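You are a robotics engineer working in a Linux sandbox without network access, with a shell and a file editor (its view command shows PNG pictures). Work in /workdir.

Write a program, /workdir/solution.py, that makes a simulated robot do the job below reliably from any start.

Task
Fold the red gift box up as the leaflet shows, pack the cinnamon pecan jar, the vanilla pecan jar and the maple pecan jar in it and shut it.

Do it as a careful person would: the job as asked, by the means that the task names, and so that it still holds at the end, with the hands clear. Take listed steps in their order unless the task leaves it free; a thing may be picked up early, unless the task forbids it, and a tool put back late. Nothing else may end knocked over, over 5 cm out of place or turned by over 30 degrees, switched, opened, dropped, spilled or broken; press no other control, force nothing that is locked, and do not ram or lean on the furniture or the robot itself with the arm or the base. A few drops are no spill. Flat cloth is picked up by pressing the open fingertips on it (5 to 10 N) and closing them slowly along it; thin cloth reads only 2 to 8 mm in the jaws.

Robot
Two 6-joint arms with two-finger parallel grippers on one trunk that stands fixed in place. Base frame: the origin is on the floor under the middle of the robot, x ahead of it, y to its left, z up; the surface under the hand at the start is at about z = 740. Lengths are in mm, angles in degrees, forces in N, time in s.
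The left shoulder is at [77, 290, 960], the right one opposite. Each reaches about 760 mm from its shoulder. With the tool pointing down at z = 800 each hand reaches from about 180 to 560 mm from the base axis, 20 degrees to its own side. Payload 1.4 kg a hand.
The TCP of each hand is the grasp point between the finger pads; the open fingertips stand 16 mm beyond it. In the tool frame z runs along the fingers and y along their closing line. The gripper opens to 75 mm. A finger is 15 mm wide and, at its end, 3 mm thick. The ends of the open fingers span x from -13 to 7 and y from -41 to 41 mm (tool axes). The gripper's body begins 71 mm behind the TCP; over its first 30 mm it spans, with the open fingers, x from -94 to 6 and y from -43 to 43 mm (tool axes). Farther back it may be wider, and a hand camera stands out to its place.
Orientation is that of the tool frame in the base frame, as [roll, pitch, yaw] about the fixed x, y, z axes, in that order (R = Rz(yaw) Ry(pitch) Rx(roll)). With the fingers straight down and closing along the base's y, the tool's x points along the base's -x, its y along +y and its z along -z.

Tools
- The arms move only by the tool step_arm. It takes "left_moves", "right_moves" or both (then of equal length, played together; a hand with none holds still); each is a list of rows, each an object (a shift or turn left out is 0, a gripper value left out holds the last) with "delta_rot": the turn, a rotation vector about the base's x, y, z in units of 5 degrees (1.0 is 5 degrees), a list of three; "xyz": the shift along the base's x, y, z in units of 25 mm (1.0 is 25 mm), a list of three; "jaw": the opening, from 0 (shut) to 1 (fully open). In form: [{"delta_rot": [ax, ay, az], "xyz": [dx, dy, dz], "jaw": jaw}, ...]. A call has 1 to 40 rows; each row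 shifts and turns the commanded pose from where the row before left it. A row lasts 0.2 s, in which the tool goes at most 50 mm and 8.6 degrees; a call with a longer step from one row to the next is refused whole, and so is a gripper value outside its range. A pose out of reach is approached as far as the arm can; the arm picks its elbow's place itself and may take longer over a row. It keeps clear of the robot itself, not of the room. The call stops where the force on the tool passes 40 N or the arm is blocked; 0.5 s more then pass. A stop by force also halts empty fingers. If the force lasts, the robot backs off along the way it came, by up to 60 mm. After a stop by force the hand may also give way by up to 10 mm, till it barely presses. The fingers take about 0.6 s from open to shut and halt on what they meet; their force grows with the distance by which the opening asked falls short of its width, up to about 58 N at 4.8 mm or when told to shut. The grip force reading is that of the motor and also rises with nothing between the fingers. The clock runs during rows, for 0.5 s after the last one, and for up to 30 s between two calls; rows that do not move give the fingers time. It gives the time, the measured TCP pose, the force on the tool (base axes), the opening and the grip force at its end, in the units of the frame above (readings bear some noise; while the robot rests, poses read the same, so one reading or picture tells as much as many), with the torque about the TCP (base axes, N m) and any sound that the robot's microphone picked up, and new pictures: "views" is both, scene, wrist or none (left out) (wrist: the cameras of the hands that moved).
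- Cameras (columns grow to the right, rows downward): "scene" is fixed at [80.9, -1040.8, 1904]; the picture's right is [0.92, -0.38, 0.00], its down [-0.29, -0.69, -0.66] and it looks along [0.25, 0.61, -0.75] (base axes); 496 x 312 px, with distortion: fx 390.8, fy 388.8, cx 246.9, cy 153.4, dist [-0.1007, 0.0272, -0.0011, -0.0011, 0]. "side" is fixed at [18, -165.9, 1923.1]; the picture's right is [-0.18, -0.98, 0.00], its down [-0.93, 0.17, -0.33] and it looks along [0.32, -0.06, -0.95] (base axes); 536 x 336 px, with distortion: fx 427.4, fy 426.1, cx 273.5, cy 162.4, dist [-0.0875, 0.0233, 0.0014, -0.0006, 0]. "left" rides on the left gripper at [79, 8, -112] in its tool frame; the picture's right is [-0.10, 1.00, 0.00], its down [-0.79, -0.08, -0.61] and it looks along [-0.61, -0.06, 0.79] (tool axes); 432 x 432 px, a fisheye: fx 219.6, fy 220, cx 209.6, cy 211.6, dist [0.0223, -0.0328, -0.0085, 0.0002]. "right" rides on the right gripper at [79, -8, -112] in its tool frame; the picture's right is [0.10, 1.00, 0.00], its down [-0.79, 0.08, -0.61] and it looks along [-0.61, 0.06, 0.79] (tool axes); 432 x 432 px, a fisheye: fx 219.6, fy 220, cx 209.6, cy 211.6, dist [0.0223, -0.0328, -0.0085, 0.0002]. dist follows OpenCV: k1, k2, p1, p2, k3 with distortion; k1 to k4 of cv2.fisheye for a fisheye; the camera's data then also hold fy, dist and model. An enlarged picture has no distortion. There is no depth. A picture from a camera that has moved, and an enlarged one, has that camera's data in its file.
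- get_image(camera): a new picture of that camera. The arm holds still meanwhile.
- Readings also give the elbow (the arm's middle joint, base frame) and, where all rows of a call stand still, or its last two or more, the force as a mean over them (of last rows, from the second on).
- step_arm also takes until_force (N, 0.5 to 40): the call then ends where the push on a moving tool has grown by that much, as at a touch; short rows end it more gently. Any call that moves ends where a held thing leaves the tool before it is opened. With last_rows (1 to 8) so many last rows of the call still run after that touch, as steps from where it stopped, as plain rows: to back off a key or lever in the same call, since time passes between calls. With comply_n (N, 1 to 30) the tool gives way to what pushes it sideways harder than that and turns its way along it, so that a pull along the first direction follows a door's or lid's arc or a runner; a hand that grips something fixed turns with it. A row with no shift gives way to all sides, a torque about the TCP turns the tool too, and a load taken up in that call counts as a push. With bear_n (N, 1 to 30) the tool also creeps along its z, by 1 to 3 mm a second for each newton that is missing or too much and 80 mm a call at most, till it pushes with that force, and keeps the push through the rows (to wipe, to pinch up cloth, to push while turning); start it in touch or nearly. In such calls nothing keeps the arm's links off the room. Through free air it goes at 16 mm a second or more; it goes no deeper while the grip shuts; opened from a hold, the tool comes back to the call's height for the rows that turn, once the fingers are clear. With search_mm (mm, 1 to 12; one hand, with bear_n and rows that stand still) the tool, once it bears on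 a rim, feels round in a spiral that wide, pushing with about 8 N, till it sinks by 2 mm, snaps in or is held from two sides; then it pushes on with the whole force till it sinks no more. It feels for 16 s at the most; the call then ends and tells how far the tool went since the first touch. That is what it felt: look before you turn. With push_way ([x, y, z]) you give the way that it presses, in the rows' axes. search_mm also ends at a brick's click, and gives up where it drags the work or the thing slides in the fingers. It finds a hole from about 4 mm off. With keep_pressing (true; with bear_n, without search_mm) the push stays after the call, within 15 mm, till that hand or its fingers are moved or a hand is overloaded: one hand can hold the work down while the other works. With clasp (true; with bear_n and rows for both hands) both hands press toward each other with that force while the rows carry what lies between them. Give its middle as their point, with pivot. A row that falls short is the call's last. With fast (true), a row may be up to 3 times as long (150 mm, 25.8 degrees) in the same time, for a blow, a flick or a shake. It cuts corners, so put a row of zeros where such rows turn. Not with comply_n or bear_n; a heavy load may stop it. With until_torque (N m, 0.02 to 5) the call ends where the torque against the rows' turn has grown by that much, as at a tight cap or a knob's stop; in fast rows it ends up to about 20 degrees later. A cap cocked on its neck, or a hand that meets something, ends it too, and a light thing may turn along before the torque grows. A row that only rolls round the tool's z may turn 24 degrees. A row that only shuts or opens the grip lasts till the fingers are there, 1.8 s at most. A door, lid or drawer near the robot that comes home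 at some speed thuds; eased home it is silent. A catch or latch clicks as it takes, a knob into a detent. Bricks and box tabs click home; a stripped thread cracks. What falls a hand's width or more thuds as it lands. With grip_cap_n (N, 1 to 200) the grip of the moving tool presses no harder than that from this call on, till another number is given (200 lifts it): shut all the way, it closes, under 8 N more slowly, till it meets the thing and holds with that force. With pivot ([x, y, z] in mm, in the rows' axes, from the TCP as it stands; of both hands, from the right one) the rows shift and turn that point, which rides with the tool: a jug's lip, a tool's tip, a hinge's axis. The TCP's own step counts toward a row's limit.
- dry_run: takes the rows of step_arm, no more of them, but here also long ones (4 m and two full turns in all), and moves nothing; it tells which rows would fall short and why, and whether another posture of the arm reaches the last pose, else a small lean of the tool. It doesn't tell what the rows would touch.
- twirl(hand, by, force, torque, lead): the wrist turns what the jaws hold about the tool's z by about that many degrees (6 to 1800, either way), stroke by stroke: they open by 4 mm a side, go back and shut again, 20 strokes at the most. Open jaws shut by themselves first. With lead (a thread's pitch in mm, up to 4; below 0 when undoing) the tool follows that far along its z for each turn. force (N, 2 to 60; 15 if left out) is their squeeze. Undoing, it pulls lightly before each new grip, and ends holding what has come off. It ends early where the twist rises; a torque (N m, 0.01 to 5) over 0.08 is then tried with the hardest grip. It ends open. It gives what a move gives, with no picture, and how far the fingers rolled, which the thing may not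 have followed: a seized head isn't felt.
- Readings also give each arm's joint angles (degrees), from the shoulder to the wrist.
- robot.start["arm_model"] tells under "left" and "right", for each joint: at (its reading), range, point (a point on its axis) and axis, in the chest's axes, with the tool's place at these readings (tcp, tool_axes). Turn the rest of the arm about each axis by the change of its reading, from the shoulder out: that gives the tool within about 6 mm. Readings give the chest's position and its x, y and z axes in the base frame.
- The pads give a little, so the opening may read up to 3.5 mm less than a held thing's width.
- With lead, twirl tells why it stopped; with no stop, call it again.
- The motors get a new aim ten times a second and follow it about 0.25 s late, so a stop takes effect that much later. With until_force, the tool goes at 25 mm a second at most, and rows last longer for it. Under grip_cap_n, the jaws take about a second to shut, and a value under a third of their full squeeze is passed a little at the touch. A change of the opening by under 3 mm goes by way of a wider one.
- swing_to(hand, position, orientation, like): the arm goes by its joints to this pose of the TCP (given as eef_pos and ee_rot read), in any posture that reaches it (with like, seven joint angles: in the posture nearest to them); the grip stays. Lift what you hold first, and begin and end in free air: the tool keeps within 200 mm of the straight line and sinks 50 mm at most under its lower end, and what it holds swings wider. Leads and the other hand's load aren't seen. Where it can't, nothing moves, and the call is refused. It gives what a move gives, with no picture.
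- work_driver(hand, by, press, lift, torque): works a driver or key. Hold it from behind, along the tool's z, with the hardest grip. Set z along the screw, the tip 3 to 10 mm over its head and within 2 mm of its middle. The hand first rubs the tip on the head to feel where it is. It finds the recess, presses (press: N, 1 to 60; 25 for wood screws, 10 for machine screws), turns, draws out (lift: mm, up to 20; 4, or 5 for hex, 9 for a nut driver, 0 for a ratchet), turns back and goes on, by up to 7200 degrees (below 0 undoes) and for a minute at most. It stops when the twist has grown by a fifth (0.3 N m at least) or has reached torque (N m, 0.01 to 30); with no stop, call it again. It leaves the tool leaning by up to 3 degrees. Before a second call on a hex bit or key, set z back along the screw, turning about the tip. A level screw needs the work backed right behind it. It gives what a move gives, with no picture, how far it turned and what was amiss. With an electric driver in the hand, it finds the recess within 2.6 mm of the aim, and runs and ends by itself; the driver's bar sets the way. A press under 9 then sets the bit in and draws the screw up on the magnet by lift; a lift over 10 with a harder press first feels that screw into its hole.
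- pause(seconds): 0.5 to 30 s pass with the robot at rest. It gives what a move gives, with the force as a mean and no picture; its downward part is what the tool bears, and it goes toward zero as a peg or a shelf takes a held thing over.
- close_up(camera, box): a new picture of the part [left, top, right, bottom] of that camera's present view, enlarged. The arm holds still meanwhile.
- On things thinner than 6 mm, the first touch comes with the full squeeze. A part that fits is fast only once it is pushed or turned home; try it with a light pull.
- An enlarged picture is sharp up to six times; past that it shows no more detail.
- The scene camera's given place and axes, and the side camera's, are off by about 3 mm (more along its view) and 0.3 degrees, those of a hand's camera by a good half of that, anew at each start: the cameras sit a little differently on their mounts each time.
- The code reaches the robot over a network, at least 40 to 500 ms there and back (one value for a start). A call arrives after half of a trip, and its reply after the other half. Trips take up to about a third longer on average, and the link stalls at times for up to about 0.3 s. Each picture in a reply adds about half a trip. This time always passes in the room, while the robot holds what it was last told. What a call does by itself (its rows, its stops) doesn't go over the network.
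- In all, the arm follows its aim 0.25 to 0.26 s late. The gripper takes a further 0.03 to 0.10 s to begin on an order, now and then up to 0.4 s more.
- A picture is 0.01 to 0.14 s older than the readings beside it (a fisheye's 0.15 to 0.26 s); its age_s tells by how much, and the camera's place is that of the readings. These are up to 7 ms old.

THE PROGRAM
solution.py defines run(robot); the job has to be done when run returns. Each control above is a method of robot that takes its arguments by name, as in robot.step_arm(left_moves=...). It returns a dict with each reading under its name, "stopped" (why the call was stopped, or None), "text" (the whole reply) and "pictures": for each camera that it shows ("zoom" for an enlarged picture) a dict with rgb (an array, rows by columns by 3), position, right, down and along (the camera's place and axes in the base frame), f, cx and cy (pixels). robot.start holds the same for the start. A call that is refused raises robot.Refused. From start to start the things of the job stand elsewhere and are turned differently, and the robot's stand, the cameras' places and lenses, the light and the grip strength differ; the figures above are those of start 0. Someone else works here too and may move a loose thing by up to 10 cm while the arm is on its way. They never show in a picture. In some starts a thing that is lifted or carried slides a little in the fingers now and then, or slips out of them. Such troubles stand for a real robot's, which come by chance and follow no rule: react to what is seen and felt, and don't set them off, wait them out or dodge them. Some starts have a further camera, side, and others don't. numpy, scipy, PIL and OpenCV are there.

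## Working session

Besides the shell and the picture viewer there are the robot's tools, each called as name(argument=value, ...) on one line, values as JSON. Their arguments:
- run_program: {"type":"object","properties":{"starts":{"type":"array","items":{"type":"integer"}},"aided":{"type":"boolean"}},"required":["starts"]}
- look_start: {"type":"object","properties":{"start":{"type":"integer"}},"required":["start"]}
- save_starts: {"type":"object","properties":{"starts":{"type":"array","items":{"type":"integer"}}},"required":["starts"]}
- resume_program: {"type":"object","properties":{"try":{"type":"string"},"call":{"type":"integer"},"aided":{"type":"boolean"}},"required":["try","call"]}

Start 0 reads:
time: 0.0
left_eef_pos: [312.3, 118.6, 951.8]
left_ee_rot: [-179.6, 0.1, 179.7]
left_force: [-0.3, -0.4, 0.2]
left_moment: [-0.01, 0.03, -0.01]
left_opening: 75.0
left_gripper_force: 0.1
left_joint angles: [31.4, 16.5, 0.0, 92.0, 71.3, 89.7, 31.1]
left_elbow: [142.0, 253.4, 1212.6]
right_eef_pos: [315.5, -110.2, 952.0]
right_ee_rot: [179.6, 0.2, -179.8]
right_force: [1.0, 0.7, 0.6]
right_moment: [0.0, 0.0, -0.01]
right_opening: 75.1
right_gripper_force: 0.0
right_joint angles: [32.3, 18.0, 0.0, 90.0, 71.6, 89.7, 32.0]
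right_elbow: [146.4, -246.0, 1209.9]
chest position: [-0.0, 0.0, 960.0]
chest axes: [[1.0, -0.0004, 0.0], [0.0004, 1.0, 0.0], [0.0, 0.0, 1.0]]
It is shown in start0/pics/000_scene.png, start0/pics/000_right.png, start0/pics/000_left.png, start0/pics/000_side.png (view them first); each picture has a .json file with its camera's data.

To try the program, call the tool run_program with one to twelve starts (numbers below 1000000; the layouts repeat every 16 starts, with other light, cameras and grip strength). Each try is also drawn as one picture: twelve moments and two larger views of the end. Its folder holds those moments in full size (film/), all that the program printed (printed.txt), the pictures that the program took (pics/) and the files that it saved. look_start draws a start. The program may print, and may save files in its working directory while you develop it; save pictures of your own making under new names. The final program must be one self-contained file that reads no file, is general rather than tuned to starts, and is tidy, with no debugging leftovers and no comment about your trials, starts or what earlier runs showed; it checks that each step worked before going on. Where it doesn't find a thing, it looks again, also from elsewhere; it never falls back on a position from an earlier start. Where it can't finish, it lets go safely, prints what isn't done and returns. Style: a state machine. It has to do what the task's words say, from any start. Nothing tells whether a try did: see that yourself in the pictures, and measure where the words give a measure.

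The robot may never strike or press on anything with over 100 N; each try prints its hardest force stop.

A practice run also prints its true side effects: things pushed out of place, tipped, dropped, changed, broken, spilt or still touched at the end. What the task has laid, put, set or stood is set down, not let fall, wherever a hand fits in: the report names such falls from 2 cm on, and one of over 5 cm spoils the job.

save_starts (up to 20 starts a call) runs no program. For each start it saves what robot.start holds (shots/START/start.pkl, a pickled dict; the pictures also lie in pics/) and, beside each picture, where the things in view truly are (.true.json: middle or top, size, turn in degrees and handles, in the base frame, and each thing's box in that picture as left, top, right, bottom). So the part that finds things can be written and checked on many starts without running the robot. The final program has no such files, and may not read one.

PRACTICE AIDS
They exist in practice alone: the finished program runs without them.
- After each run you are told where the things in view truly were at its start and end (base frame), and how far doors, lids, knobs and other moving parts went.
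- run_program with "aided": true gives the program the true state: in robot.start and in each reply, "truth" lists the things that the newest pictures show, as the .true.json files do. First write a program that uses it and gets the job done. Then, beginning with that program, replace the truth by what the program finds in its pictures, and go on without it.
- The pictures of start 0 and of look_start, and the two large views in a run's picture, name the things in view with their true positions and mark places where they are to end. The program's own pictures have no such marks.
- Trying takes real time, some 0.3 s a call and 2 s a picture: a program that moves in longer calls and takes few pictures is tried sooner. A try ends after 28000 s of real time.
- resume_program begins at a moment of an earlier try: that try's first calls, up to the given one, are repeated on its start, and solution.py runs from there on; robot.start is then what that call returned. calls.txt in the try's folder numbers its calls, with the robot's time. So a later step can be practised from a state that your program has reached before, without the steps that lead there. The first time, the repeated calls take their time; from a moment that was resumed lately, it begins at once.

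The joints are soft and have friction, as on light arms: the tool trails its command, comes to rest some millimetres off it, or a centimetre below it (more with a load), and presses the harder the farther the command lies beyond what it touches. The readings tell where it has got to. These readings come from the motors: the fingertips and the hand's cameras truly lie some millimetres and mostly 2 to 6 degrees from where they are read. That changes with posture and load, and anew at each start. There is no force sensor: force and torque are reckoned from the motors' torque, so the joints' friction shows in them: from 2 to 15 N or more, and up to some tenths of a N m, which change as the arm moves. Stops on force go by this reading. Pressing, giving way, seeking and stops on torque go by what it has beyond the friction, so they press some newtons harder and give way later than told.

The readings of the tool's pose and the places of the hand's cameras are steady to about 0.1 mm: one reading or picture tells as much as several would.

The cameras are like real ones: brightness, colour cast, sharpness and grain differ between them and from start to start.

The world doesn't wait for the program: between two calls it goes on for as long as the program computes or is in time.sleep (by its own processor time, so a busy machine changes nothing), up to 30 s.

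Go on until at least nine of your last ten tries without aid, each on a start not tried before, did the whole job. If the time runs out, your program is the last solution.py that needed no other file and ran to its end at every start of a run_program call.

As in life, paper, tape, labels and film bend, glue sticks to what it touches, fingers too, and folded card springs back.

```bash
cd /workdir; ls -laR . | head -50; cat start0/pics/*.json; nproc; free -g; python3 -c "import cv2, scipy, numpy; print(cv2.__version__, scipy.__version__, numpy.__version__)"; pip list 2>/dev/null
```

```text
.:
total 16
drwxr-xr-x  4 agent agent 4096 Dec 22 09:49 .
drwxr-xr-x 22 root  root  4096 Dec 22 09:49 ..
drwxr-xr-x  2 agent agent 4096 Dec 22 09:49 pics
drwxr-xr-x  3 agent agent 4096 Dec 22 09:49 start0

./pics:
total 8
drwxr-xr-x 2 agent agent 4096 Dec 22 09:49 .
drwxr-xr-x 4 agent agent 4096 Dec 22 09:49 ..

./start0:
total 12
drwxr-xr-x 3 agent agent 4096 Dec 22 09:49 .
drwxr-xr-x 4 agent agent 4096 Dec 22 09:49 ..
drwxr-xr-x 2 agent agent 4096 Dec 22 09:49 pics

./start0/pics:
total 988
drwxr-xr-x 2 agent agent   4096 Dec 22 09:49 .
drwxr-xr-x 3 agent agent   4096 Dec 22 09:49 ..
-rw-r--r-- 1 agent agent    274 Jan  1  1970 000_left.json
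-rw-r--r-- 1 agent agent 247784 Jan  1  1970 000_left.png
-rw-r--r-- 1 agent agent    273 Jan  1  1970 000_right.json
-rw-r--r-- 1 agent agent 240499 Jan  1  1970 000_right.png
-rw-r--r-- 1 agent agent    275 Jan  1  1970 000_scene.json
-rw-r--r-- 1 agent agent 240701 Jan  1  1970 000_scene.png
-rw-r--r-- 1 agent agent    275 Jan  1  1970 000_side.json
-rw-r--r-- 1 agent agent 253848 Jan  1  1970 000_side.png
{"position": [234.0, 127.1, 1063.9], "right": [0.1012, 0.9949, -0.0063], "down": [0.7862, -0.0761, 0.6134], "along": [0.6097, -0.067, -0.7898], "f": 219.6, "cx": 209.6, "cy": 211.6, "fy": 220.0, "dist": [0.0223, -0.0328, -0.0085, 0.0002], "model": "fisheye", "age_s": 0.172}{"position": [236.0, -119.5, 1064.0], "right": [-0.1028, 0.9947, 0.0075], "down": [0.7848, 0.0765, 0.615], "along": [0.6112, 0.0692, -0.7885], "f": 219.6, "cx": 209.6, "cy": 211.6, "fy": 220.0, "dist": [0.0223, -0.0328, -0.0085, 0.0002], "model": "fisheye", "age_s": 0.179}{"position": [80.9, -1040.8, 1904.0], "right": [0.9231, -0.3844, 0.0], "down": [-0.2881, -0.6919, -0.662], "along": [0.2545, 0.6111, -0.7495], "f": 390.8, "cx": 246.9, "cy": 153.4, "fy": 388.8, "dist": [-0.1007, 0.0272, -0.0011, -0.0011, 0], "model": "radial", "age_s": 0.07}{"position": [18.0, -165.9, 1923.1], "right": [-0.1827, -0.9832, 0.0], "down": [-0.9293, 0.1726, -0.3265], "along": [0.321, -0.0596, -0.9452], "f": 427.4, "cx": 273.5, "cy": 162.4, "fy": 426.1, "dist": [-0.0875, 0.0233, 0.0014, -0.0006, 0], "model": "radial", "age_s": 0.073}2
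               total        used        free      shared  buff/cache   available
Mem:               3           0           3           0           0           3
Swap:              0           0           0
4.12.0 1.16.1 2.3.5
```

View /workdir/start0/pics/000_scene.png

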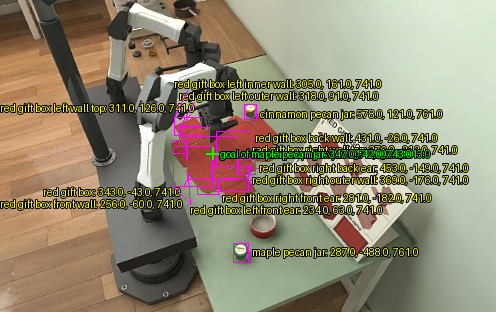

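View /workdir/start0/pics/000_side.png

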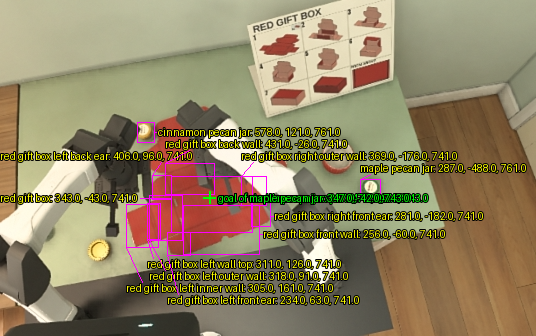

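View /workdir/start0/pics/000_left.png

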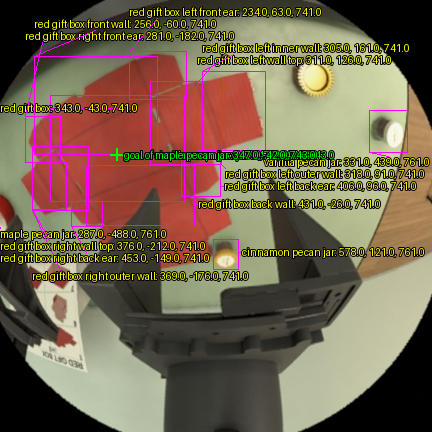

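View /workdir/start0/pics/000_right.png

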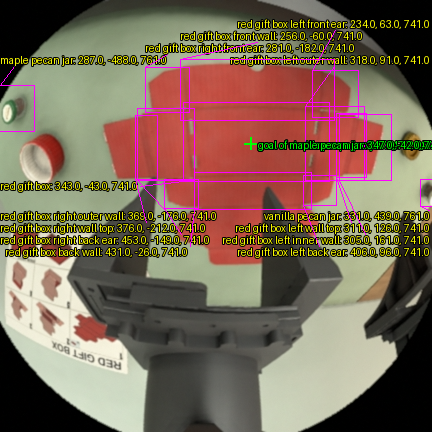

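save_starts(starts=[0,1,2,3,4,5,6,7,8,9,10,11,12,13,14,15])

```text
shots/0: start.pkl, pics/000_scene.true.json, pics/000_right.true.json, pics/000_left.true.json, pics/000_side.true.json
shots/1: start.pkl, pics/000_scene.true.json, pics/000_right.true.json, pics/000_left.true.json, pics/000_side.true.json
shots/2: start.pkl, pics/000_scene.true.json, pics/000_right.true.json, pics/000_left.true.json, pics/000_side.true.json
shots/3: start.pkl, pics/000_scene.true.json, pics/000_right.true.json, pics/000_left.true.json, pics/000_side.true.json
shots/4: start.pkl, pics/000_scene.true.json, pics/000_right.true.json, pics/000_left.true.json, pics/000_side.true.json
shots/5: start.pkl, pics/000_scene.true.json, pics/000_right.true.json, pics/000_left.true.json, pics/000_side.true.json
shots/6: start.pkl, pics/000_scene.true.json, pics/000_right.true.json, pics/000_left.true.json, pics/000_side.true.json
shots/7: start.pkl, pics/000_scene.true.json, pics/000_right.true.json, pics/000_left.true.json, pics/000_side.true.json
shots/8: start.pkl, pics/000_scene.true.json, pics/000_right.true.json, pics/000_left.true.json, pics/000_side.true.json
shots/9: start.pkl, pics/000_scene.true.json, pics/000_right.true.json, pics/000_left.true.json, pics/000_side.true.json
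shots/10: start.pkl, pics/000_scene.true.json, pics/000_right.true.json, pics/000_left.true.json, pics/000_side.true.json
shots/11: start.pkl, pics/000_scene.true.json, pics/000_right.true.json, pics/000_left.true.json, pics/000_side.true.json
shots/12: start.pkl, pics/000_scene.true.json, pics/000_right.true.json, pics/000_left.true.json, pics/000_side.true.json
shots/13: start.pkl, pics/000_scene.true.json, pics/000_right.true.json, pics/000_left.true.json, pics/000_side.true.json
shots/14: start.pkl, pics/000_scene.true.json, pics/000_right.true.json, pics/000_left.true.json, pics/000_side.true.json
shots/15: start.pkl, pics/000_scene.true.json, pics/000_right.true.json, pics/000_left.true.json, pics/000_side.true.json
```

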